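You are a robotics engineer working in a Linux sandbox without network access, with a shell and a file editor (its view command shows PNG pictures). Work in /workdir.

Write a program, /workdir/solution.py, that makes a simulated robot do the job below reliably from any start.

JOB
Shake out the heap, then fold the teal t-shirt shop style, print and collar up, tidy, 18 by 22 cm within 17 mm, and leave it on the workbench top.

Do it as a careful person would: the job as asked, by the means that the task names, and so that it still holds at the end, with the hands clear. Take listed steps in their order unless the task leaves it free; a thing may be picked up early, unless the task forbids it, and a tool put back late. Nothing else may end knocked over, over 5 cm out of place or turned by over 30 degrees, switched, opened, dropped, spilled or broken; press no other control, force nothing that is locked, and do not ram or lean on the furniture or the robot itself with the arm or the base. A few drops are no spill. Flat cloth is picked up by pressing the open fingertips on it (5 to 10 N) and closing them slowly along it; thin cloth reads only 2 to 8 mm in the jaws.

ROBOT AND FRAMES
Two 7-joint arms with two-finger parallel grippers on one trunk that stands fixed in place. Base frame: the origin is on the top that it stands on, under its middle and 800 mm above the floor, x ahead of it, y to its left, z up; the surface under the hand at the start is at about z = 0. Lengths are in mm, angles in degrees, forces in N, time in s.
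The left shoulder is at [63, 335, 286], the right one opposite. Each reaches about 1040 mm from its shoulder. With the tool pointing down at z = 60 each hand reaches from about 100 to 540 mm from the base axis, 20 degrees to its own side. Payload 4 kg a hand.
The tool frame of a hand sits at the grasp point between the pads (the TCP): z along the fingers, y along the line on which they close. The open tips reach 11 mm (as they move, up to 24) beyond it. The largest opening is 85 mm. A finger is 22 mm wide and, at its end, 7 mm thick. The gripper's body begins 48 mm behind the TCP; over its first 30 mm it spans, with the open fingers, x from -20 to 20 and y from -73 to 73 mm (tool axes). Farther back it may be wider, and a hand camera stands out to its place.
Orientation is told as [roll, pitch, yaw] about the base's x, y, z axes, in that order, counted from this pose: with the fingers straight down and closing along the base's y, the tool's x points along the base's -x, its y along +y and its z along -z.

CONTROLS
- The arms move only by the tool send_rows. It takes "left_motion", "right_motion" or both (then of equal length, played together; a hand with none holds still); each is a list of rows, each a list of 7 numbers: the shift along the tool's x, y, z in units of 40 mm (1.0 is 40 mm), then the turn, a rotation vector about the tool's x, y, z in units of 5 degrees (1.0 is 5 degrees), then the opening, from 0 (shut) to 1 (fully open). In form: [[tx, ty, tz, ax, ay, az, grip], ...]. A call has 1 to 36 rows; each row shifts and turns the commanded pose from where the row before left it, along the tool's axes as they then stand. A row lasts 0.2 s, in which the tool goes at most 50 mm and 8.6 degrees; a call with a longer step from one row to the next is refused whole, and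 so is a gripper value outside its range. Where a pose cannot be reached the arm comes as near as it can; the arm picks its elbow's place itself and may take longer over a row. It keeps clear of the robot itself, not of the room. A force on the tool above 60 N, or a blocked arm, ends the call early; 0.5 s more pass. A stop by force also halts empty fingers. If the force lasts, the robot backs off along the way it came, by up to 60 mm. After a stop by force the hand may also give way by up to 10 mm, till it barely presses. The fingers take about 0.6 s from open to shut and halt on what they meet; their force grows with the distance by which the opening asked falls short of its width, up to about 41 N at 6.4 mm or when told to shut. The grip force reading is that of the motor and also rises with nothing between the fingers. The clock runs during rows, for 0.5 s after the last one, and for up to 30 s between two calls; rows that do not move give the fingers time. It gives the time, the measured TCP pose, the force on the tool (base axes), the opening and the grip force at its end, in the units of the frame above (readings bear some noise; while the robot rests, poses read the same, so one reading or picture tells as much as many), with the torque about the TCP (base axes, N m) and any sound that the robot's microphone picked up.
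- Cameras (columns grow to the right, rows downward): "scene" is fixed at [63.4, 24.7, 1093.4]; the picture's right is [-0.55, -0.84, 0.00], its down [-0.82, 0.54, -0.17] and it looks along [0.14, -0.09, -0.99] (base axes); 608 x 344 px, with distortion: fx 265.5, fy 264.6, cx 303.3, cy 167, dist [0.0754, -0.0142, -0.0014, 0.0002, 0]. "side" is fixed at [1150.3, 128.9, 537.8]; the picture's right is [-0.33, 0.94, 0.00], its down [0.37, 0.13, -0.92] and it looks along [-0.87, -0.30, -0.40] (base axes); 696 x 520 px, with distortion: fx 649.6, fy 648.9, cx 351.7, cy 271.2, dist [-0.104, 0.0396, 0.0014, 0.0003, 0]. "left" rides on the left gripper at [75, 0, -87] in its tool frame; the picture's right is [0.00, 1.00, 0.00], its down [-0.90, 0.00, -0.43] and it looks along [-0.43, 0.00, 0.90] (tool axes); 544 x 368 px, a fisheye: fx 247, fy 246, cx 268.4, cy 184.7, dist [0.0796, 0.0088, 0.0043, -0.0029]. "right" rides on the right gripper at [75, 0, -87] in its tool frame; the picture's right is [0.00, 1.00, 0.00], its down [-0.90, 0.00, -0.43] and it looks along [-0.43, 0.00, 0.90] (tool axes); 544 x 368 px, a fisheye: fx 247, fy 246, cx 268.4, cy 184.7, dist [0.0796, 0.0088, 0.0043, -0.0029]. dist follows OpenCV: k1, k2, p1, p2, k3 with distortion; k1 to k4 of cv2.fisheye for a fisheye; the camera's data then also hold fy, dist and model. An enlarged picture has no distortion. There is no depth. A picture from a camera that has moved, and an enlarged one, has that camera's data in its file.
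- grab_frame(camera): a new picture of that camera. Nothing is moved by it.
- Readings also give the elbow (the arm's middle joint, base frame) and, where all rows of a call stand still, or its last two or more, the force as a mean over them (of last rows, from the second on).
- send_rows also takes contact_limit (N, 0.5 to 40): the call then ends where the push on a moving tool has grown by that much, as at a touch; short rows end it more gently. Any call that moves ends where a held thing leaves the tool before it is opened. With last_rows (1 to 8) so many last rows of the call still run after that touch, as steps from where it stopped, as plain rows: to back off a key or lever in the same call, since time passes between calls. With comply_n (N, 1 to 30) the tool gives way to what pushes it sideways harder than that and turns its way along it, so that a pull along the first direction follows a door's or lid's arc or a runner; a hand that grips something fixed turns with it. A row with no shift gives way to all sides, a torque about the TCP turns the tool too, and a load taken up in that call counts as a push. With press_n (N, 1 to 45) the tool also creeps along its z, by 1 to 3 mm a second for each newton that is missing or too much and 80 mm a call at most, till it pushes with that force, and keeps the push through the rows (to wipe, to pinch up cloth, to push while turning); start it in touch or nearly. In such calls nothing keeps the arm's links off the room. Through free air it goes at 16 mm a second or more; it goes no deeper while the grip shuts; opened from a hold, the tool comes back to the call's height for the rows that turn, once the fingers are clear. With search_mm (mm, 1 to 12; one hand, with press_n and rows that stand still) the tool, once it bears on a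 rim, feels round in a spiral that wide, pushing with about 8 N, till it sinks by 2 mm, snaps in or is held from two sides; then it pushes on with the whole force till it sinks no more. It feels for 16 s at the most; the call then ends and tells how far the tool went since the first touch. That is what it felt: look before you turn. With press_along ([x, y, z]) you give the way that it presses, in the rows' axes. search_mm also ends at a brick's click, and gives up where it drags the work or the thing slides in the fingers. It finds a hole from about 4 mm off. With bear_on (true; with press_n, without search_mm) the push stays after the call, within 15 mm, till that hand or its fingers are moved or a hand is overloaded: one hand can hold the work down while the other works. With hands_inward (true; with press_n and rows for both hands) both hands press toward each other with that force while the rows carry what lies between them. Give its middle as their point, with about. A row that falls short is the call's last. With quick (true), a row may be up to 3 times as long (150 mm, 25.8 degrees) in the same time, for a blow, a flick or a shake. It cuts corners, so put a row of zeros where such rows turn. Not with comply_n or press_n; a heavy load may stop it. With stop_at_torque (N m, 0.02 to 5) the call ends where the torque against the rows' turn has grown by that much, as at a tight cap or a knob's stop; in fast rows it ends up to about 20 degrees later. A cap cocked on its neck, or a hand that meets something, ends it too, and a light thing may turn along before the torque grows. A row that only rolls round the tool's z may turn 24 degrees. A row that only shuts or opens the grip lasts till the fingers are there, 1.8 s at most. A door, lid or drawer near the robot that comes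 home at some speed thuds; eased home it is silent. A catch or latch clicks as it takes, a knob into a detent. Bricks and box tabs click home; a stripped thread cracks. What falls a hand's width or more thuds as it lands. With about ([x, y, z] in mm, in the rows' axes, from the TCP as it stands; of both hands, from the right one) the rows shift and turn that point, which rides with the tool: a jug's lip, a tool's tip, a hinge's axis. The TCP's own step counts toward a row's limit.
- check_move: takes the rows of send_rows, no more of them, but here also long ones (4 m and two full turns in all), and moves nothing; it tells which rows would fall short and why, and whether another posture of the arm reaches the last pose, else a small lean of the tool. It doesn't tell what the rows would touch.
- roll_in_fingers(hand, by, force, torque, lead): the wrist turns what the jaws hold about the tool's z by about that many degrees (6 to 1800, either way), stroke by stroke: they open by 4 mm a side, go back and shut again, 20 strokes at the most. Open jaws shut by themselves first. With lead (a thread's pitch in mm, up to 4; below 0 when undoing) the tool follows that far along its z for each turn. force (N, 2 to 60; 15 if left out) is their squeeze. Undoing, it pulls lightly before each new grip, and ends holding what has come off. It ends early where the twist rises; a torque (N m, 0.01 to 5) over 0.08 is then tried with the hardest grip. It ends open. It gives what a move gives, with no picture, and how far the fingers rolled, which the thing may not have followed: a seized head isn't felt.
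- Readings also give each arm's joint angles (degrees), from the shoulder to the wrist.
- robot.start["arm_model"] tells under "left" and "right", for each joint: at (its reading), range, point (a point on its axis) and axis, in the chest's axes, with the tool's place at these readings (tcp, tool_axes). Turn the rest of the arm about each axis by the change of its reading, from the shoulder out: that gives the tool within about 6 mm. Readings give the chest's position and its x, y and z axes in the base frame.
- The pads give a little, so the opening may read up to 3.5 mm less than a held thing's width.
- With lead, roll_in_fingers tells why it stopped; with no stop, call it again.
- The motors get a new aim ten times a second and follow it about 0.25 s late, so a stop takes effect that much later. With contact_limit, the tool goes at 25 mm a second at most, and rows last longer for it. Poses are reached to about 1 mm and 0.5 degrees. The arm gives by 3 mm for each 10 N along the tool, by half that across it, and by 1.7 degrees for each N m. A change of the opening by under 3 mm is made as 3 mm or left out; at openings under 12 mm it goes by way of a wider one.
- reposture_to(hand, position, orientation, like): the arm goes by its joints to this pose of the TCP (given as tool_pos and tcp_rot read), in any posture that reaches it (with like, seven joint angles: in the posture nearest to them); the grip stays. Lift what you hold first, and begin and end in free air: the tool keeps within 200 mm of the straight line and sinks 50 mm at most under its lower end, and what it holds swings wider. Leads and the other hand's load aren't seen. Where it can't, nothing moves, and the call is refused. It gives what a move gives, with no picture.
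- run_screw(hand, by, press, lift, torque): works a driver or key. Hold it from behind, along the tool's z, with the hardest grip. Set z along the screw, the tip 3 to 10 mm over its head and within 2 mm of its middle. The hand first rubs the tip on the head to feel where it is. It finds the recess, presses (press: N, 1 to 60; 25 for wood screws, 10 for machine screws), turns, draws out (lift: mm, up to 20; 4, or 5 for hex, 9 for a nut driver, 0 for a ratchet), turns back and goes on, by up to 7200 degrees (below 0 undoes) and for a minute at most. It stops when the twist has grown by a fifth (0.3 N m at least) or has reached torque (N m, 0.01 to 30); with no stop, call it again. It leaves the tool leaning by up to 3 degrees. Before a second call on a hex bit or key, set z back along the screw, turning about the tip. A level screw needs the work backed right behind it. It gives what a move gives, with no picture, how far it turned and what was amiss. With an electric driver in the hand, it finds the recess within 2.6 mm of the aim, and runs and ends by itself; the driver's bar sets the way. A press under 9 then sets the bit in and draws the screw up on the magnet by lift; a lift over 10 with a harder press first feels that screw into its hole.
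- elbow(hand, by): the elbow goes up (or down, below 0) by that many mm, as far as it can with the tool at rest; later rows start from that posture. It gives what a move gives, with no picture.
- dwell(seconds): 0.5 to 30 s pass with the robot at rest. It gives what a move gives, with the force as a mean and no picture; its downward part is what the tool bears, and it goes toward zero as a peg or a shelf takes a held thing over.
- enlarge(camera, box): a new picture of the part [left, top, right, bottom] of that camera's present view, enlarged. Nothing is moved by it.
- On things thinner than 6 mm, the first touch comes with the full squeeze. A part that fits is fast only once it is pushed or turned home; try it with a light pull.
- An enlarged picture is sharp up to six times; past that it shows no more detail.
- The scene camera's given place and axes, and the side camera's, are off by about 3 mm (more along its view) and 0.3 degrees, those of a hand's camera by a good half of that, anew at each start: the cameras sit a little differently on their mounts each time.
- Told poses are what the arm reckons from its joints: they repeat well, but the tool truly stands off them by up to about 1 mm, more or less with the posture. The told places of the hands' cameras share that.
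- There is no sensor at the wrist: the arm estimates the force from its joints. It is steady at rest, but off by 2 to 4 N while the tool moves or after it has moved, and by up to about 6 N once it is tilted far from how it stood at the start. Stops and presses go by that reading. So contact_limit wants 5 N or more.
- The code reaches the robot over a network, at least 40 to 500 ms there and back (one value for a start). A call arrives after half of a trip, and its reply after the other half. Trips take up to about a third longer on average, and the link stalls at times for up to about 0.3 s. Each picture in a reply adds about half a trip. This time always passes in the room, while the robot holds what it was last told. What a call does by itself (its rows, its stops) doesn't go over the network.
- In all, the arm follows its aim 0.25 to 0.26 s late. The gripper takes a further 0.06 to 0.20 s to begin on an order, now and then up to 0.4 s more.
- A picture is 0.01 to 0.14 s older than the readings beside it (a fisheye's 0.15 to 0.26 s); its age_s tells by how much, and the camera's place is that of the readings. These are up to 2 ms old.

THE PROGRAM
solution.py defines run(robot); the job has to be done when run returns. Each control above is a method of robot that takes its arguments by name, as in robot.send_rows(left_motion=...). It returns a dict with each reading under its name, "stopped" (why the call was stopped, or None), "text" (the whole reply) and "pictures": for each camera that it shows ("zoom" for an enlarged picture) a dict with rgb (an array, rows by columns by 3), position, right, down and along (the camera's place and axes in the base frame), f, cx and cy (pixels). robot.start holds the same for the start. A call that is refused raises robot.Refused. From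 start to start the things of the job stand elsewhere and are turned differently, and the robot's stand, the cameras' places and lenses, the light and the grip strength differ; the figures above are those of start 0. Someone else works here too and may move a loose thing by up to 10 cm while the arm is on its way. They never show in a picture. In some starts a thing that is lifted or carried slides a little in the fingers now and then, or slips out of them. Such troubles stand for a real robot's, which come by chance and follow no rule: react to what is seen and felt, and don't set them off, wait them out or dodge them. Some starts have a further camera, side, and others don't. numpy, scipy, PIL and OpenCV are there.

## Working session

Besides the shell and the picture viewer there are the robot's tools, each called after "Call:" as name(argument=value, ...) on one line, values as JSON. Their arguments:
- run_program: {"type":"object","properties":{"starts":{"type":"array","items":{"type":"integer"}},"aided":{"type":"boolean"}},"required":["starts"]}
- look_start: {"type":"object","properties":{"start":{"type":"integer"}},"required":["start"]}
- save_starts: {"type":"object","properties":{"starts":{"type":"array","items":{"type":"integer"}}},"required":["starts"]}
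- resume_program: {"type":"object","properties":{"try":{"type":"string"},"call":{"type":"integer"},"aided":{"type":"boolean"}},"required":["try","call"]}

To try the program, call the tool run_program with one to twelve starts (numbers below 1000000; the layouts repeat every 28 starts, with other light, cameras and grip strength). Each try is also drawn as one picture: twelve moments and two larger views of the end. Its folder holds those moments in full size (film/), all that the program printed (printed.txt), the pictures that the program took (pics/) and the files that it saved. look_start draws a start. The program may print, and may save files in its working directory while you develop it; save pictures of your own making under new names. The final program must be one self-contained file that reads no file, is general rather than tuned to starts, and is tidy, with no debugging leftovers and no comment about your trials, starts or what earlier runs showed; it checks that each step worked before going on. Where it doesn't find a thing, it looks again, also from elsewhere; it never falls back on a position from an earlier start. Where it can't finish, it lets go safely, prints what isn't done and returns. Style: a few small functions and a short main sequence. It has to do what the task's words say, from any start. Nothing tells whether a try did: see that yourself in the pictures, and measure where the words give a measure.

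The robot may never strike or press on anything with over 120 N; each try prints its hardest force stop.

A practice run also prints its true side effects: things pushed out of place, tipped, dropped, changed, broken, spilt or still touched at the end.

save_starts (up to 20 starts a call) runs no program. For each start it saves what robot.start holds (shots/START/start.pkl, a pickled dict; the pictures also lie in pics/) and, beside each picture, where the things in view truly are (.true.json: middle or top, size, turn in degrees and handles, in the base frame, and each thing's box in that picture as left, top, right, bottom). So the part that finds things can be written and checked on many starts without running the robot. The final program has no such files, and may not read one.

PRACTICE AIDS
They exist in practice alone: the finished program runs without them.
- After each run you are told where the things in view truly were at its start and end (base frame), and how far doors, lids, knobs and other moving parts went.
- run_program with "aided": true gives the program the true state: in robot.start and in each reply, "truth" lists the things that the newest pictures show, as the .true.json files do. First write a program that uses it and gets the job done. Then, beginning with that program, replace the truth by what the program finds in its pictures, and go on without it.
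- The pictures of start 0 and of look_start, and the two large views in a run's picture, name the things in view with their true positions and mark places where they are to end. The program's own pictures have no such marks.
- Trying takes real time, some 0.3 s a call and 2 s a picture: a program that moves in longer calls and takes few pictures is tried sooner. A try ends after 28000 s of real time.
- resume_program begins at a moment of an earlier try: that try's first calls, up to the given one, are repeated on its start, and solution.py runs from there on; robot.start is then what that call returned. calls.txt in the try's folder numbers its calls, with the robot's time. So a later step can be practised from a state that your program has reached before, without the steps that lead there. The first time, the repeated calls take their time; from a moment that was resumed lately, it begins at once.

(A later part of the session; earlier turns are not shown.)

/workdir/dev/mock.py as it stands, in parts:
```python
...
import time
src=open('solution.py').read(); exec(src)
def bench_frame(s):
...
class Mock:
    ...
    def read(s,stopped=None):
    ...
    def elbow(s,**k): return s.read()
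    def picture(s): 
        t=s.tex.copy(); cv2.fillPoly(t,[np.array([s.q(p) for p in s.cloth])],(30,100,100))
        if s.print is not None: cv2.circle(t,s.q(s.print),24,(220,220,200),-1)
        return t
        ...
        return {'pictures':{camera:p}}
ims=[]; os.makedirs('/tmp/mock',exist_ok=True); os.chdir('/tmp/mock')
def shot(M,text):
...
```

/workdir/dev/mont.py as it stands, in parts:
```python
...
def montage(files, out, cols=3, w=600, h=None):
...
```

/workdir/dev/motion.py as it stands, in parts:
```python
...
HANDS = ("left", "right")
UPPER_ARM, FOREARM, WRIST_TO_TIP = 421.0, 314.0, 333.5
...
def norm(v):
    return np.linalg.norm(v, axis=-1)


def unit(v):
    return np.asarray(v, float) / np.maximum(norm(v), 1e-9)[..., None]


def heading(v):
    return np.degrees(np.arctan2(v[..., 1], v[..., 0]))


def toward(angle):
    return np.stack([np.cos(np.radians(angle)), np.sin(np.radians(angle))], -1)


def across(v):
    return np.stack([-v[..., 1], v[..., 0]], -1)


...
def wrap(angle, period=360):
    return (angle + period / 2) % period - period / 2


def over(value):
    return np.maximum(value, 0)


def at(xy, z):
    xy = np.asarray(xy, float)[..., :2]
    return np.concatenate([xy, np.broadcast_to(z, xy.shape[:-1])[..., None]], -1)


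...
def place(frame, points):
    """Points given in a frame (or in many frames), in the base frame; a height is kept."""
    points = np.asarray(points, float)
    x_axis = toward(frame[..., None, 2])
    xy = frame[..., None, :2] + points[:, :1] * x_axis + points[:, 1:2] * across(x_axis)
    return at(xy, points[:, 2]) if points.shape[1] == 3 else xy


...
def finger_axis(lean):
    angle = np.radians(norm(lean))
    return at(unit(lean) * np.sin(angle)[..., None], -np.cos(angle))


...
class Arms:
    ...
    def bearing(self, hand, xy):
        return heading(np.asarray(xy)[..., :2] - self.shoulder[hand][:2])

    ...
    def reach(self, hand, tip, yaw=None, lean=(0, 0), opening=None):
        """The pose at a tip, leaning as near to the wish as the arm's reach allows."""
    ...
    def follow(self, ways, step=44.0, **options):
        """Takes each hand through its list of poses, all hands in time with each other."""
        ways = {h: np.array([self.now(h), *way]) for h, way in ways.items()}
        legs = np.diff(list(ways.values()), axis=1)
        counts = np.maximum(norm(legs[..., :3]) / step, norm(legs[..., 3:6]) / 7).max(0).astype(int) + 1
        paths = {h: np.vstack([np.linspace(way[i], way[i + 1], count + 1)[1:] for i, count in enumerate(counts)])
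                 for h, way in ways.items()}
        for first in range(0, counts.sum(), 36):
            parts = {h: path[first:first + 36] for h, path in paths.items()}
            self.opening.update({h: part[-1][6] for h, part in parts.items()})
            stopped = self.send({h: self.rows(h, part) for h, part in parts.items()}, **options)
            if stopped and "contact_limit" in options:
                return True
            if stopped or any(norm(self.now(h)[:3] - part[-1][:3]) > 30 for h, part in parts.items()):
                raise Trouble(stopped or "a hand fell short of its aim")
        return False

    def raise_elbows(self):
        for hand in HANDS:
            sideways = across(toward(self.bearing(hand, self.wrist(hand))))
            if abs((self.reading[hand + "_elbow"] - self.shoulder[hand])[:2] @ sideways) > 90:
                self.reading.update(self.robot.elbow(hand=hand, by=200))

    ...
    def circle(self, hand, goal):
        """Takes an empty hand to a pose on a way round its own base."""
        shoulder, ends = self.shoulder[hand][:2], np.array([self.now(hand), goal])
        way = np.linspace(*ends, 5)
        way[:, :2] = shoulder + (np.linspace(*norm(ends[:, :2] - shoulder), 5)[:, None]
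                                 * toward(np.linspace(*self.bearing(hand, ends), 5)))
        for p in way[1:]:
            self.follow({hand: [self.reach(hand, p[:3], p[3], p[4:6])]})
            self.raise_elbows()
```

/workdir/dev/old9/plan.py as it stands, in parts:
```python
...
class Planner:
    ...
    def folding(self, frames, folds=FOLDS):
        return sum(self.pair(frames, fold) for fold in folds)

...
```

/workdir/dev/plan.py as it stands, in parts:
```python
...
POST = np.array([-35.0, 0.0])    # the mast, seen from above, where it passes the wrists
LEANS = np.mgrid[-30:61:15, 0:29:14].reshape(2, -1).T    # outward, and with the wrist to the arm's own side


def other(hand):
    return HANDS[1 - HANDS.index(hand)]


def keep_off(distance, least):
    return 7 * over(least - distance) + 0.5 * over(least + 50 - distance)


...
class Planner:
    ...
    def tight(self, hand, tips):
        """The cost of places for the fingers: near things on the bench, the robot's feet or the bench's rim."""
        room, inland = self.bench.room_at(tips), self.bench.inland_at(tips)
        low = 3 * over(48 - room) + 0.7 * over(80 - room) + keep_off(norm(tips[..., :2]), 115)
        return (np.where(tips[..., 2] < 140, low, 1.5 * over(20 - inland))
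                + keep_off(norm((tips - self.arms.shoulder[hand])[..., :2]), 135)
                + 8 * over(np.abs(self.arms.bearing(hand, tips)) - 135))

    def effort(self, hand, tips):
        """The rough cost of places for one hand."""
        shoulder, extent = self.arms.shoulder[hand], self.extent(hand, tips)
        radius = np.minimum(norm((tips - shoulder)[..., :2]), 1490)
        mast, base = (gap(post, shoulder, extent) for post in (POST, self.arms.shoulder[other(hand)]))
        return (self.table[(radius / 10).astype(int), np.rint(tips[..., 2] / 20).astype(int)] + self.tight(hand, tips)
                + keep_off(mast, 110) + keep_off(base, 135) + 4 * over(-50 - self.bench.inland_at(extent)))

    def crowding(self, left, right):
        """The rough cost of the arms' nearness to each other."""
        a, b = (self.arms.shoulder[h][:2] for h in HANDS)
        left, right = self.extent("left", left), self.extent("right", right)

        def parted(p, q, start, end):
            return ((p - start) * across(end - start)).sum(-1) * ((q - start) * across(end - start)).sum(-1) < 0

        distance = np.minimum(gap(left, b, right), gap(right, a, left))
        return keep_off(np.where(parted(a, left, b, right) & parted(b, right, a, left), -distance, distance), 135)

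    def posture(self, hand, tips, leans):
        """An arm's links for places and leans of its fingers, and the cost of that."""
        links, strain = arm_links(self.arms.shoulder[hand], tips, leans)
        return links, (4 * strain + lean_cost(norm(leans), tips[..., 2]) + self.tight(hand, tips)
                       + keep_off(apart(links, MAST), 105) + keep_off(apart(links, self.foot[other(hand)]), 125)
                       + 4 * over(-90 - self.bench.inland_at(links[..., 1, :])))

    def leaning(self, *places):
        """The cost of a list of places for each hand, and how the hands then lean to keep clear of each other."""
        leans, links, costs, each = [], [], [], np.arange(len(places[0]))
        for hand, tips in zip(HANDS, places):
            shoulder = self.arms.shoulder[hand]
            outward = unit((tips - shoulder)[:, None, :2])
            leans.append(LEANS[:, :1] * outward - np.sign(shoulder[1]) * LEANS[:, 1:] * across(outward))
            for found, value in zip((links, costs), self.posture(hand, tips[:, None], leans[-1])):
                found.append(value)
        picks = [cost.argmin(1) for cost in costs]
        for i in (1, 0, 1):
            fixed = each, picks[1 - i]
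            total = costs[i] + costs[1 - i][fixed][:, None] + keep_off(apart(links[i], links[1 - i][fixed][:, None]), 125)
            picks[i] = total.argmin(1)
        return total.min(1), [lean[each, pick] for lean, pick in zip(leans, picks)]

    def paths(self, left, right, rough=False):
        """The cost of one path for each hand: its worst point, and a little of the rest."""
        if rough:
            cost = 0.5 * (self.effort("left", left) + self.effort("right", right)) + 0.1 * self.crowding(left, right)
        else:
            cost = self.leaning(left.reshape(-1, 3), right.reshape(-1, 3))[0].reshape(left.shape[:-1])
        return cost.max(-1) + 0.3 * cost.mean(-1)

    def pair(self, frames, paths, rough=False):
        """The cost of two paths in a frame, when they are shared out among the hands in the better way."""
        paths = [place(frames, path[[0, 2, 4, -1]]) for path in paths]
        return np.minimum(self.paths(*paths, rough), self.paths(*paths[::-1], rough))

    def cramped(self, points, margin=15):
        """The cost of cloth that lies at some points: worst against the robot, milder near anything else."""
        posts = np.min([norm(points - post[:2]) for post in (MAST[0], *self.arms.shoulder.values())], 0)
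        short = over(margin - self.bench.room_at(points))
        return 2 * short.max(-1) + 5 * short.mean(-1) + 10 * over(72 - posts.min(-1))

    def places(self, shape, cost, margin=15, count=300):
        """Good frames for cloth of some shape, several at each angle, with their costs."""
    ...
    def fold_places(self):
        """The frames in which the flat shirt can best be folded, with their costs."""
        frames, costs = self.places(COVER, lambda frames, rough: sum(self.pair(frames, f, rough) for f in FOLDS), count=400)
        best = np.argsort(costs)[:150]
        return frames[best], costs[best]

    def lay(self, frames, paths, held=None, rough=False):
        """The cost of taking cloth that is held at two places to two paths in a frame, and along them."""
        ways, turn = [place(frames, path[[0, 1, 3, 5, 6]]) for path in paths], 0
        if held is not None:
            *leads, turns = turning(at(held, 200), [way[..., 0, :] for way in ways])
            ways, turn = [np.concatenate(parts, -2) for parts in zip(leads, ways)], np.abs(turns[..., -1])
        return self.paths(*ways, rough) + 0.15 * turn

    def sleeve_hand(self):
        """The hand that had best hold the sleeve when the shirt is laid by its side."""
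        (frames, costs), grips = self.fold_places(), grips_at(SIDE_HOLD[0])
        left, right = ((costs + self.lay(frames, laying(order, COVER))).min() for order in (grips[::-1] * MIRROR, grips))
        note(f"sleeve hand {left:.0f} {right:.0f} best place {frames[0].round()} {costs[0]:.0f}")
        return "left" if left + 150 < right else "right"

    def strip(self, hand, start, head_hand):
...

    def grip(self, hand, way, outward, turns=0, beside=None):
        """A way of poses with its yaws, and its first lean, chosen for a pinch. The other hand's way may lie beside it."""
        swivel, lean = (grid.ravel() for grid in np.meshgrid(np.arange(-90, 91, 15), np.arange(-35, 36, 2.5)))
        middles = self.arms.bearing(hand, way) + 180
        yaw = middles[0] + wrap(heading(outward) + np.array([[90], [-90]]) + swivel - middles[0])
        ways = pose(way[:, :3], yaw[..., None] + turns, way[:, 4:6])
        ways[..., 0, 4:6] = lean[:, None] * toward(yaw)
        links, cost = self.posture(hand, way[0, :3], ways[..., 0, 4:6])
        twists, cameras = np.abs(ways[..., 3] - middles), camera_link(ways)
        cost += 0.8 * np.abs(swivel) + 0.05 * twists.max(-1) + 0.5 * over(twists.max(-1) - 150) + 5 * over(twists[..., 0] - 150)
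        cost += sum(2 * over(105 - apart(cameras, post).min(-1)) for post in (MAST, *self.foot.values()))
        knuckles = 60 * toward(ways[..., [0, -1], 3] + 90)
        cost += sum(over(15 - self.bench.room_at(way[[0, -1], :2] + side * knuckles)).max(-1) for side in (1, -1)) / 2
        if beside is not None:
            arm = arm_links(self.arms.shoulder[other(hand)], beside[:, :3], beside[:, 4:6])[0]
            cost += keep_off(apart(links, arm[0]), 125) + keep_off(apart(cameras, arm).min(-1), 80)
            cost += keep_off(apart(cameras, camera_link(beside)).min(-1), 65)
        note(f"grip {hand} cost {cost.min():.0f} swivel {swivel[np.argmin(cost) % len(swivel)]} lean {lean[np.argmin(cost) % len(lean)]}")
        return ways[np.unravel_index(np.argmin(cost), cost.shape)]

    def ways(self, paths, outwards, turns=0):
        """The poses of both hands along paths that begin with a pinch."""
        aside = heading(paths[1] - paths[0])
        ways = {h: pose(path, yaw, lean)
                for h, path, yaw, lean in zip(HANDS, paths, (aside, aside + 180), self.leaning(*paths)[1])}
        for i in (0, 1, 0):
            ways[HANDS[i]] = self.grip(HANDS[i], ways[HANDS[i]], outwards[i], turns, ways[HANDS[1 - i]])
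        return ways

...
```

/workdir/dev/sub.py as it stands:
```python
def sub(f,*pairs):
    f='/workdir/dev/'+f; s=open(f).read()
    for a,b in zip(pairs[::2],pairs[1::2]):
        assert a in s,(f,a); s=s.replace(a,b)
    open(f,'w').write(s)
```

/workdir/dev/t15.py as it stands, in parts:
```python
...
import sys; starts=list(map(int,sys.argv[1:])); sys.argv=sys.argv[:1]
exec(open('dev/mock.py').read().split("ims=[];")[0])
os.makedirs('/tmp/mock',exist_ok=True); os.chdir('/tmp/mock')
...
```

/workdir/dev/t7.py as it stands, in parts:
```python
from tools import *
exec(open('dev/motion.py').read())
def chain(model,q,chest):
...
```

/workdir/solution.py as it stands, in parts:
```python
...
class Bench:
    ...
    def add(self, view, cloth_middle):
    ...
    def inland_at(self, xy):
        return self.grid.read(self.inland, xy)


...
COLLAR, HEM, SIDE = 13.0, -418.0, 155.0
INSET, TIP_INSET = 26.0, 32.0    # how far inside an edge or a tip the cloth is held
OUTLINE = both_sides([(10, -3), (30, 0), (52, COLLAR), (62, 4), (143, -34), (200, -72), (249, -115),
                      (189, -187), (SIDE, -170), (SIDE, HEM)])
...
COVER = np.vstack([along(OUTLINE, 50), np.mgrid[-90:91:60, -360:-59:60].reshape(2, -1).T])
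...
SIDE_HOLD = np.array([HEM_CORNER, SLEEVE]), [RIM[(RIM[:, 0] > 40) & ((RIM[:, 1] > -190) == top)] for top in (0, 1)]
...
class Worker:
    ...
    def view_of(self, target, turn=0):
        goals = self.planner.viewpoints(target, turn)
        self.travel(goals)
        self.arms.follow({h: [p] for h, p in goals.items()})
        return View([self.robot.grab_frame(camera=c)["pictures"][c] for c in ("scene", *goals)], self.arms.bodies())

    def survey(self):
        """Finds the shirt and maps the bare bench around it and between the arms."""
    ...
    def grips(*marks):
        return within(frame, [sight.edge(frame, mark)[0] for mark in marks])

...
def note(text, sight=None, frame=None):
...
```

View /workdir/v/a.png

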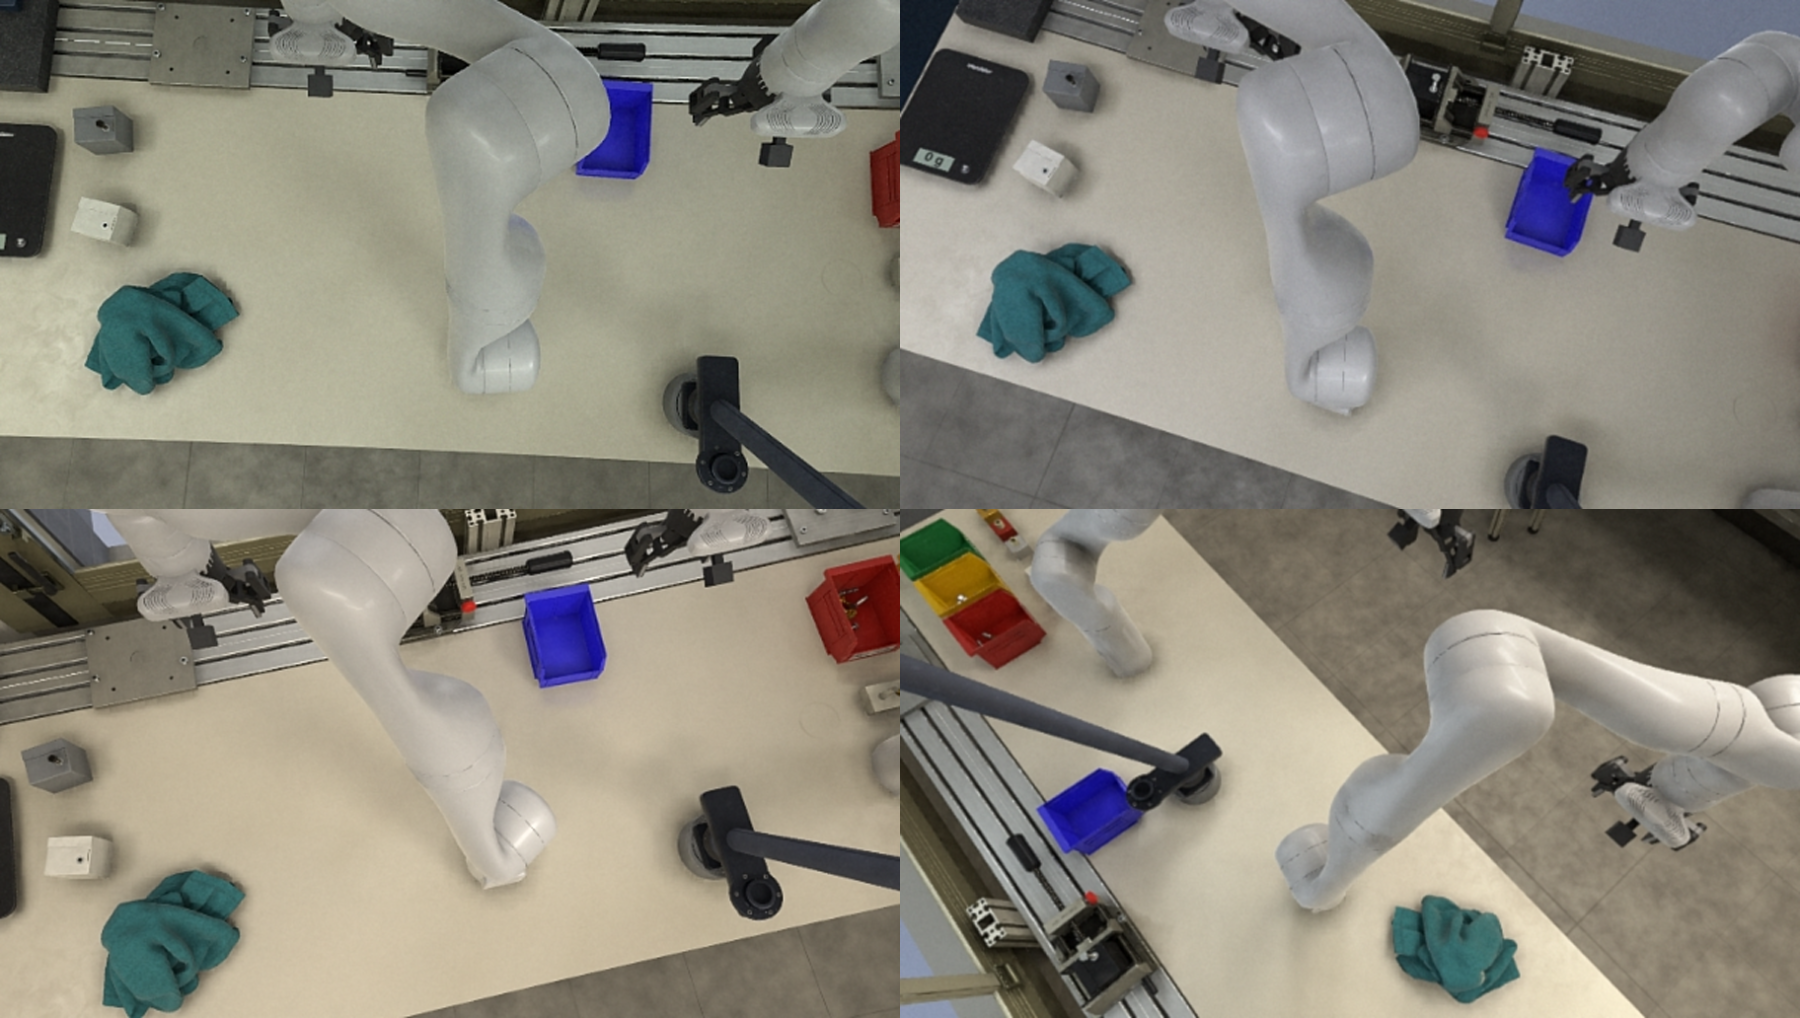

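```bash
cd /workdir; sed -n '/NOTE #47/,/^#62 /p' runs/010_start12/log.txt | cut -c1-190 | grep -v 'option\|hold' ; grep 'option.*-395.0\], \[-\?132' runs/010_start12/log.txt | cut -c1-160; sed -n '/NOTE #12/,/^#16 /p' runs/010_start12/log.txt | cut -c1-190 | grep -v 'option\|hold'
```

```text
NOTE #47 t=131.6 area 103156 share 0.61 print 0 folding - right
TRUTH open=0.73 top=31.0 size=[457. 300.] {'centre': [285.0, -282.0, 6.0], 'own_corners': [[392.0, -72.0, 2.0], [521.0, -327.0, 3.0], [316.0, -512.0, 9.0], [93.0, -119.0, 17.0]], 'neck': [27
NOTE #47 t=131.6 body 0.72 low [-235. -418.] high [ 244. -100.]
PLAN fold_places (array([[ 464., -432., -150.],        [ 464., -408., -142.], 8.6s
NOTE #47 t=131.6 chosen [ 464. -432. -150.]
NOTE #47 t=131.6 grip left cost 7 swivel 0 lean 0.0
NOTE #47 t=131.6 grip right cost 5 swivel 0 lean 0.0
NOTE #47 t=131.6 grip left cost 7 swivel 0 lean 0.0
#48 reposture_to t=154.1 real=725 hand=left position=[389, -79, 174] like=[51, 36, 0, 82, 0, 63, -24]
     l p=[389.5, -79.1, 173.1] r=[0, 0, 153] F=[1.6, 2.2, -0.3] w=85.1 g=0.0 q=[51, 36, 0, 81, 0, 63, -24]
#49 reposture_to t=165.8 real=733 hand=right position=[514, -324, 174] like=[1, 27, 0, 97, 0, 56, -101]
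     r p=[513.6, -324.1, 174.1] r=[0, 0, 80] F=[0.3, 0.0, 0.4] w=85.1 g=0.1 q=[0, 27, -1, 97, 0, 56, -101]
#50 send_rows t=167.7 real=735 left_motion=6 right_motion=6
     l p=[389.0, -78.6, 42.2] r=[0, 0, 153] F=[0.8, 0.6, -1.0] w=44.8 g=0.1 q=[51, 46, 0, 89, 1, 44, -24]
     r p=[514.4, -324.6, 42.0] r=[0, 0, 80] F=[-0.7, 0.6, 0.6] w=44.5 g=0.1 q=[1, 40, 0, 104, 0, 36, -101]
#51 send_rows t=169.7 real=743 left_motion=7 contact_limit=6 STOP=stopped in row 6 (left hand): the force on the tool changed by as much as was asked; the commanded p
     l p=[389.5, -79.4, 24.1] r=[0, 0, 153] F=[1.4, 2.1, 0.9] w=44.8 g=0.1 q=[51, 48, -1, 90, 1, 42, -24]
#52 send_rows t=171.6 real=753 right_motion=7 contact_limit=6 STOP=stopped in row 6 (right hand): the force on the tool changed by as much as was asked; the commanded 
     r p=[514.7, -323.7, 24.7] r=[0, 0, 80] F=[0.4, -0.5, 2.4] w=44.8 g=0.3 q=[1, 42, 1, 104, 0, 33, -101]
#53 send_rows t=174.1 real=768 left_motion=9 right_motion=9
     l p=[379.4, -97.4, 26.3] r=[0, 0, 153] F=[2.2, 1.4, 3.6] w=2.6 g=43.9 q=[53, 49, 0, 88, 0, 43, -26]
     r p=[493.9, -320.1, 26.9] r=[0, 0, 80] F=[2.0, -1.3, 4.3] w=4.5 g=10.7 q=[2, 40, 1, 109, 0, 30, -101]
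#54 send_rows t=179.4 real=799 left_motion=23 right_motion=23
     l p=[365.1, -517.0, 448.1] r=[50, -38, -133] F=[-1.0, 0.9, -0.3] w=2.6 g=43.6 q=[74, 50, 17, 31, -20, 40, -128]
     r p=[588.0, -414.5, 454.0] r=[-31, 28, 164] F=[-0.2, -0.8, -1.2] w=3.8 g=9.9 q=[-45, 15, -22, 77, -31, 70, 23]
#55 send_rows t=181.0 real=810 left_motion=4 right_motion=4 quick=True
     l p=[364.2, -514.9, 454.5] r=[50, -38, -133] F=[0.5, 0.6, -2.8] w=2.6 g=43.7 q=[74, 50, 17, 31, -20, 41, -129]
     r p=[587.7, -413.6, 453.5] r=[-31, 28, 164] F=[0.1, -1.2, -0.1] w=3.8 g=10.2 q=[-47, 16, -25, 77, -30, 69, 22]
#56 grab_frame t=None real=813 camera=side
#57 send_rows t=182.2 real=819 left_motion=1 right_motion=1
     l p=[364.7, -517.7, 444.8] r=[51, -39, -133] F=[0.0, 0.3, -0.2] w=2.6 g=43.8 q=[75, 50, 18, 34, -20, 38, -128]
     r p=[587.5, -412.4, 456.5] r=[-31, 28, 164] F=[0.0, -1.0, -0.7] w=3.8 g=10.3 q=[-47, 15, -25, 76, -30, 70, 22]
#58 send_rows t=183.7 real=829 left_motion=4 right_motion=4 quick=True
     l p=[363.0, -514.8, 466.6] r=[52, -39, -134] F=[-0.2, 3.1, 6.5] w=2.6 g=44.4 q=[75, 49, 18, 32, -20, 39, -129]
     r p=[587.0, -412.7, 457.1] r=[-31, 29, 164] F=[-0.3, -0.7, -1.0] w=3.8 g=10.2 q=[-47, 15, -24, 77, -31, 69, 23]
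#59 grab_frame t=None real=832 camera=side
#60 send_rows t=188.8 real=863 left_motion=20 right_motion=20
     l p=[151.6, -150.4, 26.7] r=[9, -12, -115] F=[1.9, -3.0, 15.3] w=2.6 g=43.4 q=[84, 40, 8, 114, -24, 12, -122]
     r p=[380.8, -22.5, 34.7] r=[0, 0, 172] F=[-0.7, 0.5, 0.0] w=3.8 g=10.6 q=[38, 41, -9, 106, 10, 34, -61]
#61 send_rows t=191.3 real=873 left_motion=9 right_motion=9
     l p=[136.1, -121.0, 152.8] r=[8, -12, -115] F=[0.5, -0.8, -0.1] w=36.5 g=0.0 q=[96, 23, 21, 113, -17, 32, -130]
     r p=[366.3, 3.4, 164.8] r=[0, 0, 172] F=[0.1, 0.1, 0.3] w=35.8 g=0.1 q=[40, 28, -11, 98, 6, 54, -61]
#62 reposture_to t=200.7 real=880 hand=right position=[395, -448, 453] like=[-30, 9, 0, 72, 0, 104, 110]
NOTE #47 t=131.6 option [[132.0, -395.0], [-132.0, -395.0]] extra -397 up 0 lay 44 folding 55 goal [ 464. -432. -150.]
NOTE #47 t=131.6 option [[-132.0, -395.0], [132.0, -395.0]] extra -397 up 500 lay 31 folding 55 goal [ 464. -432. -150.]
NOTE #47 t=131.6 option [[-132.0, -395.0], [132.0, -395.0]] extra -367 up 0 lay 38 folding 55 goal [ 464. -432. -150.]
NOTE #47 t=131.6 option [[132.0, -395.0], [-132.0, -395.0]] extra -367 up 500 lay 52 folding 68 goal [ 440. -408. -150.]
NOTE #12 t=28.5 sleeve hand 166 183 best place [ 464. -432. -150.] 56
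NOTE #12 t=28.5 area 26752 share 0.19 print 0 folding - right
TRUTH open=0.21 top=111.0 size=[ 90. 223.] {'centre': [614.0, -310.0, 32.0], 'own_corners': [[669.0, -253.0, 1.0], [621.0, -308.0, 1.0], [511.0, -270.0, 1.0], [706.0, -330.0, 1.0]], 'neck': 
NOTE #12 t=28.5 body 0.04 low [-245. -182.] high [-10.  -9.]
PLAN strip (array([ 422., -174.]), array([ 752., -480., -128.])) 0.5s
NOTE #12 t=28.5 grip right cost 2 swivel 0 lean 0.0
NOTE #12 t=28.5 grip right cost 3 swivel 0 lean 0.0
#13 reposture_to t=44.5 real=99 hand=left position=[273, 76, 354] like=[50, 7, 0, 91, 0, 87, 0]
     l p=[273.3, 76.2, 354.4] r=[0, -5, 130] F=[-0.2, 0.9, 1.8] w=85.1 g=0.0 q=[44, 6, -6, 91, 1, 87, 0]
#14 reposture_to t=47.4 real=102 hand=right position=[512, -267, 174] like=[8, 28, 0, 96, 0, 56, 31]
     r p=[511.5, -267.2, 173.9] r=[0, 0, -141] F=[0.4, 1.0, -0.1] w=85.1 g=0.1 q=[7, 28, -1, 96, 1, 56, 31]
#15 send_rows t=49.4 real=111 right_motion=6
     r p=[511.7, -267.7, 48.0] r=[0, 0, -141] F=[-0.8, 0.6, 1.8] w=44.5 g=0.1 q=[7, 40, -1, 104, 1, 37, 30]
#16 send_rows t=51.6 real=148 right_motion=8 contact_limit=6 STOP=stopped in row 7 (right hand): the force on the tool changed by as much as was asked; the commanded 
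```

```bash
cd /workdir; mkdir -p dev/old10; cp dev/{motion,vision,shirt,paths,plan,act,main,mock}.py dev/old10/
cat dev/sub.py
python3 - <<'EOF'
import sys; sys.path.insert(0,'dev')
from sub import sub
sub('motion.py', '''        for first in range(0, counts.sum(), 36):
            parts = {h: path[first:first + 36] for h, path in paths.items()}
            self.opening.update({h: part[-1][6] for h, part in parts.items()})
''', '''        bearings = [self.bearing(h, path[:, :3] - WRIST_TO_TIP * finger_axis(path[:, 4:6])) for h, path in paths.items()]
        sweeps = np.append(0, np.abs(wrap(np.diff(bearings))).max(0, initial=0))
        shares = np.cumsum(np.maximum(sweeps / 40, 1 / 35))    # the elbows lag in a sweep, so long ones are split
        calls = np.ceil(shares / shares[-1] * np.ceil(shares[-1]) - 1e-6)
        for call in np.unique(calls):
            if sweeps[calls == call].sum() > 12:
                self.raise_elbows()
            parts = {h: path[calls == call] for h, path in paths.items()}
            self.opening.update({h: part[-1][6] for h, part in parts.items()})
''', '''@ sideways) > 90:''', '''@ sideways) > 70:''',
'''            self.follow({hand: [self.reach(hand, p[:3], p[3], p[4:6])]})
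            self.raise_elbows()
''','''            self.follow({hand: [self.reach(hand, p[:3], p[3], p[4:6])]})
''')
EOF
cat > dev/paths.py <<'EOF'


# ---------------------------------------------------------------- paths, in the cloth's frame

WIDTH, LENGTH, TOLERANCE = 180.0, 220.0, 17.0
CREASE = 87.0    # where the sides are folded; the last fold widens the shirt a little
STRIP, HANG = 480.0, 540.0    # the shirt's length when it hangs from a tip, and the hand's height then
SIDE_BEND, TOP_BEND = 9.0, 18.0    # cloth that a fold's bend takes up
MIRROR = np.array([-1, 1])

# Marks: places on the outline, each with the way outward there.
SLEEVE = np.array([(245, -112), (1, 0)])
HEM_CORNER = np.array([(SIDE, HEM), (0.71, -0.71)])
HEM_SIDE = np.array([(SIDE, HEM + 20), (1, 0)])
SHOULDER = np.array([(80, -4), (0.42, 0.91)])


def grips_at(*marks):
    return np.array([point - TIP_INSET * outward for point, outward in marks])


def laying(grips, shape, dip=0):
    """Both hands' paths from where the cloth hangs from two grips to where it lies drawn out.

    With a dip, that much of its low end is first laid the other way round, which turns the sleeves outward.
    """
    onward = across(unit(grips[0] - grips[1]))
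    onward *= np.sign((grips[0] - shape.mean(0)) @ onward)
    length = grips[0] @ onward - (shape @ onward).min()
    hang = length + 30
    steps = [(hang - dip, hang), (hang - 0.85 * dip, length - 20), (hang, length - dip)] if dip else []
    steps += [(hang, hang), (length - 20,) * 2, *((length * share,) * 2 for share in (0.72, 0.48, 0.24)), (0, 10)]
    behind, heights = np.transpose(steps)
    return at(grips[:, None] - behind[:, None] * onward, heights)


def turning(start, end):
    """Both hands' paths between two pairs of places, as if they held a bar, and the bar's turn on the way."""
    share = np.linspace(0, 1, 6)[1:-1, None]
    first, last = (pair[0][..., None, :] - pair[1][..., None, :] for pair in (start, end))
    turns = wrap(heading(last) - heading(first)) * share[:, 0]
    span = (1 - share) * norm(first[..., :2])[..., None] + share * norm(last[..., :2])[..., None]
    half = at(span * toward(heading(first) + turns), 0) / 2
    middle = sum(weight * (pair[0] + pair[1])[..., None, :] / 2 for weight, pair in ((1 - share, start), (share, end)))
    return middle + half, middle - half, turns


def arc(start, end, landing):
    angles = np.linspace(0.5, np.pi, 7)
    share = (1 - np.cos(angles)) / 2
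    heights = 0.42 * norm(np.subtract(end, start)) * np.sin(angles) + landing * share
    return np.vstack([at(start, 0), at(np.add(start, share[:, None] * np.subtract(end, start)), heights)])


LAND, PULL = (12, 16, 22), 0


def side_fold(grips, crease):
    """The paths that fold a side over along x = crease."""
    return [arc((x, y), (2 * crease - x + np.sign(crease) * SIDE_BEND, y), LAND[int(y > -200)]) for x, y in grips]


def top_fold(grips):
    """The paths that fold the collar's end down onto the hem."""
    paths = np.array([arc((x, y), (x, 2 * (COLLAR - LENGTH) - y - TOP_BEND), LAND[2]) for x, y in grips])
    paths[:, -1, 1] -= PULL
    return paths


FOLDS = [*(side_fold(grips_at(SLEEVE, HEM_SIDE) * (side, 1), side * CREASE) for side in (1, -1)),
         top_fold(grips_at(SHOULDER, SHOULDER * MIRROR))]
HEM_GRIPS = grips_at(HEM_CORNER, HEM_CORNER * MIRROR)
SWEPT = np.vstack([COVER, [(x, COLLAR + 35) for x in (-130, 0, 130)], [(x, HEM - 45) for x in (-80, 0, 80)]])
EOF
python3 - <<'EOF'
import sys; sys.path.insert(0,'dev')
from sub import sub
sub('plan.py', '''LEANS = np.mgrid[-30:61:15, 0:29:14].reshape(2, -1).T    # outward, and with the wrist to the arm's own side
''', '''LEANS = np.mgrid[-30:61:15, 0:29:14].reshape(2, -1).T    # outward, and with the wrist to the arm's own side
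SQUARE_LEANS = np.mgrid[-33:34:11, -20:21:20].reshape(2, -1).T    # of a fold's pinch: its lean, and its swivel
''',
'''    return 7 * over(least - distance) + 0.5 * over(least + 50 - distance)
''','''    return 20 * over(least - 15 - distance) + 7 * over(least - distance) + 0.5 * over(least + 50 - distance)
''',
'''low, 1.5 * over(20 - inland))''','''low, 4 * over(40 - inland))''',
'''+ keep_off(norm((tips - self.arms.shoulder[hand])[..., :2]), 135)''','''+ keep_off(norm((tips - self.arms.shoulder[hand])[..., :2]), 150)''',
'''+ keep_off(mast, 110) + keep_off(base, 135) + 4 * over(-50 - self.bench.inland_at(extent)))''',
'''+ keep_off(mast, 110) + keep_off(base, 135) + 4 * over(-50 - self.bench.inland_at(extent)))''',
'''        return keep_off(np.where(parted(a, left, b, right) & parted(b, right, a, left), -distance, distance), 135)
''','''        return 7 * over(140 - np.where(parted(a, left, b, right) & parted(b, right, a, left), -distance, distance))
''',
'''        return links, (4 * strain + lean_cost''','''        return links, (4 * strain + 15 * over(strain - 20) + lean_cost''',
'''    def leaning(self, *places):
        """The cost of a list of places for each hand, and how the hands then lean to keep clear of each other."""
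        leans, links, costs, each = [], [], [], np.arange(len(places[0]))
        for hand, tips in zip(HANDS, places):
            shoulder = self.arms.shoulder[hand]
            outward = unit((tips - shoulder)[:, None, :2])
            leans.append(LEANS[:, :1] * outward - np.sign(shoulder[1]) * LEANS[:, 1:] * across(outward))
            for found, value in zip((links, costs), self.posture(hand, tips[:, None], leans[-1])):
                found.append(value)
''','''    def leaning(self, paths, square=False):
        """The costs along a path for each hand, and how the hands then lean to keep clear of each other.

        A square pinch at a path's start closes along the path, so the hand can only lean to the side there.
        """
        leans, links, costs, each = [], [], [], np.arange(paths[0].size // 3)
        for hand, path in zip(HANDS, paths):
            shoulder = self.arms.shoulder[hand]
            outward = unit((path - shoulder)[..., None, :2])
            lean = LEANS[:, :1] * outward - np.sign(shoulder[1]) * LEANS[:, 1:] * across(outward)
            if square:
                aside = heading(path[..., -1:, :] - path[..., :1, :]) + 90
                lean[..., 0, :, :] = SQUARE_LEANS[:, :1] * toward(aside + SQUARE_LEANS[:, 1])
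            leans.append(lean.reshape(len(each), -1, 2))
            for found, value in zip((links, costs), self.posture(hand, path.reshape(-1, 1, 3), leans[-1])):
                found.append(value)
''',
'''        return total.min(1), [lean[each, pick] for lean, pick in zip(leans, picks)]

    def paths(self, left, right, rough=False):''','''        return total.min(1).reshape(paths[0].shape[:-1]), [lean[each, pick] for lean, pick in zip(leans, picks)]

    def paths(self, left, right, rough=False, square=False):''',
'''self.leaning(left.reshape(-1, 3), right.reshape(-1, 3))[0].reshape(left.shape[:-1])''','''self.leaning((left, right), square)[0]''',
'''    def pair(self, frames, paths, rough=False):
        """The cost of two paths in a frame, when they are shared out among the hands in the better way."""
        paths = [place(frames, path[[0, 2, 4, -1]]) for path in paths]
        return np.minimum(self.paths(*paths, rough), self.paths(*paths[::-1], rough))
''','''    def folding(self, frames, paths, rough=False):
        """The cost of a fold's two paths in a frame, when they are shared out among the hands in the better way."""
        paths = [place(frames, path[[0, 2, 4, 5, -1]]) for path in paths]
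        return np.minimum(*(self.paths(*order, rough, square=True) for order in (paths, paths[::-1])))
''',
'''self.places(COVER, lambda frames, rough: sum(self.pair(frames, f, rough) for f in FOLDS), count=400)''',
'''self.places(SWEPT, lambda frames, rough: sum(self.folding(frames, f, rough) for f in FOLDS), count=400)''',
'''        ways, turn = [place(frames, path[[0, 1, 3, 5, 6]]) for path in paths], 0
''','''        ways, turn = [place(frames, path[[0, -6, -4, -2, -1]]) for path in paths], 0
''',
'''        return self.paths(*ways, rough) + 0.15 * turn
''','''        return self.paths(*ways, rough) + 0.15 * turn + 0.05 * self.crowding(*ways).max(-1)
''',
'''        """The hand that had best hold the sleeve when the shirt is laid by its side."""
        (frames, costs), grips = self.fold_places(), grips_at(SIDE_HOLD[0])
        left, right = ((costs + self.lay(frames, laying(order, COVER))).min() for order in (grips[::-1] * MIRROR, grips))
        note(f"sleeve hand {left:.0f} {right:.0f} best place {frames[0].round()} {costs[0]:.0f}")
        return "left" if left + 150 < right else "right"
''','''        """The hand that had best hold the shirt's own left side."""
        frames, costs = self.fold_places()
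        left, right = ((costs + self.lay(frames, laying(HEM_GRIPS[::step], COVER))).min() for step in (-1, 1))
        note(f"sleeve hand {left:.0f} {right:.0f} best place {frames[0].round()} {costs[0]:.0f}")
        return "left" if left < right else "right"
''',
'''    def grip(self, hand, way, outward, turns=0, beside=None):''','''    def grip(self, hand, way, outward, turns=0, beside=None, square=False):''',
'''        cost += 0.8 * np.abs(swivel) + 0.05 * twists.max(-1) + 0.5 * over(twists.max(-1) - 150) + 5 * over(twists[..., 0] - 150)
''','''        cost += 0.8 * np.abs(swivel) + square * 8 * over(np.abs(swivel) - 15)
        cost += 0.05 * twists.max(-1) + 0.5 * over(twists.max(-1) - 150) + 5 * over(twists[..., 0] - 150)
''',
'''np.arange(-90, 91, 15)''','''np.arange(-90, 91, 10)''',
'''    def ways(self, paths, outwards, turns=0):''','''    def ways(self, paths, outwards, turns=0, square=False):''',
'''self.leaning(*paths)[1])}''','''self.leaning(paths, square)[1])}''',
'''outwards[i], turns, ways[HANDS[1 - i]])''','''outwards[i], turns, ways[HANDS[1 - i]], square)''')
EOF
cat > dev/t18.py <<'EOF'
# study: best fold frames per stand with square pinches, and the hem lay's costs
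import sys; starts=list(map(int,sys.argv[1:])); sys.argv=sys.argv[:1]
exec(open('dev/mock.py').read().split("ims=[];")[0].replace("open('solution.py').read()","''.join(open(f'/workdir/dev/{n}.py').read() for n in ('motion','vision','shirt','paths','plan','act'))+'\\ndef note(*a): pass'"))
os.makedirs('/tmp/mock',exist_ok=True); os.chdir('/tmp/mock')
ims=[]
for n in starts:
    M=Mock(n); W=Worker(M); W.survey(); W.bench.add(W.view_of(np.array([300.,0])),W.cloth); P=W.planner
    t0=time.time(); F,C=P.fold_places(); print(n,f'{time.time()-t0:.0f}s')
    la,lb=(P.lay(F,laying(HEM_GRIPS[::s],COVER)) for s in (-1,1)); parts=[P.folding(F,f) for f in FOLDS]; cr=P.cramped(place(F,SWEPT))
    seen=[]
    for i in np.argsort(C+np.minimum(la,lb)):
        if all(abs(wrap(F[i,2]-a))>20 for a in seen) and len(seen)<4:
            seen.append(F[i,2]); print('  ',F[i].round(),f'cr {cr[i]:.0f} s {parts[0][i]:.0f} {parts[1][i]:.0f} top {parts[2][i]:.0f} lay L {la[i]:.0f} R {lb[i]:.0f}')
            if len(seen)<3: M.cloth=place(F[i],OUTLINE); im=M.picture()[110:460,120:820,::-1].copy(); cv2.putText(im,str(n),(5,35),0,1.2,(0,255,255),3); ims.append(im)
montage(ims,'/workdir/v/a.png',4,420)
EOF
rm -f v/a.png; python3 dev/t18.py 0 4 2 16 6 9 17
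```

```text
def sub(f,*pairs):
    f='/workdir/dev/'+f; s=open(f).read()
    for a,b in zip(pairs[::2],pairs[1::2]):
        assert a in s,(f,a); s=s.replace(a,b)
    open(f,'w').write(s)
0 5s
   [ 440. -360. -142.] cr 2 s 46 50 top 35 lay L 36 R 134
   [296. -48.   8.] cr 0 s 36 28 top 38 lay L 148 R 90
   [ 440. -120.  -22.] cr 25 s 40 75 top 41 lay L 167 R 228
   [ 464. -288. -120.] cr 42 s 61 107 top 61 lay L 941 R 196
4 6s
   [ 440. -360. -142.] cr 12 s 43 26 top 35 lay L 36 R 134
   [224.   0.  22.] cr 62 s 142 37 top 43 lay L 110 R 38
   [ 464. -288. -120.] cr 71 s 66 107 top 61 lay L 941 R 196
   [ 152. -144.   75.] cr 71 s 149 82 top 78 lay L 368 R 5228
2 6s
   [440. 360. -38.] cr 2 s 26 43 top 33 lay L 36 R 133
   [296.  48. 172.] cr 25 s 30 21 top 39 lay L 169 R 98
   [464. 288. -60.] cr 42 s 107 62 top 59 lay L 948 R 198
   [200. 168. 120.] cr 2 s 177 11 top 73 lay L 224 R 4893
16 8s
   [440. 360. -38.] cr 0 s 21 43 top 33 lay L 36 R 133
   [272.  48. 165.] cr 0 s 41 21 top 34 lay L 112 R 75
   [ 392.   96. -172.] cr 10 s 43 15 top 40 lay L 206 R 138
   [176. 144. 112.] cr 10 s 101 48 top 71 lay L 215 R 4584
6 7s
   [ 320. -144. -158.] cr 99 s 171 165 top 50 lay L 1332 R 189
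   [224. -24. 165.] cr 163 s 120 131 top 39 lay L 287 R 868
   [272. 216.  -8.] cr 178 s 268 128 top 139 lay L 3730 R 99
   [248. 264.  15.] cr 188 s 382 69 top 143 lay L 5011 R 207
9 7s
   [248. 264.   8.] cr 240 s 172 76 top 53 lay L 5538 R 125
   [200. -72. 158.] cr 148 s 81 134 top 35 lay L 440 R 287
   [ 296. -168. -165.] cr 125 s 186 142 top 39 lay L 1767 R 206
   [296. 168. -15.] cr 165 s 226 177 top 216 lay L 1764 R 124
17 6s
   [ 320. -144. -158.] cr 207 s 171 389 top 52 lay L 1566 R 425
   [272. 216.  -8.] cr 213 s 390 181 top 363 lay L 3769 R 106
   [200.   0. 165.] cr 270 s 161 355 top 170 lay L 350 R 1741
   [416. 336. -45.] cr 306 s 533 153 top 234 lay L 689 R 763
```

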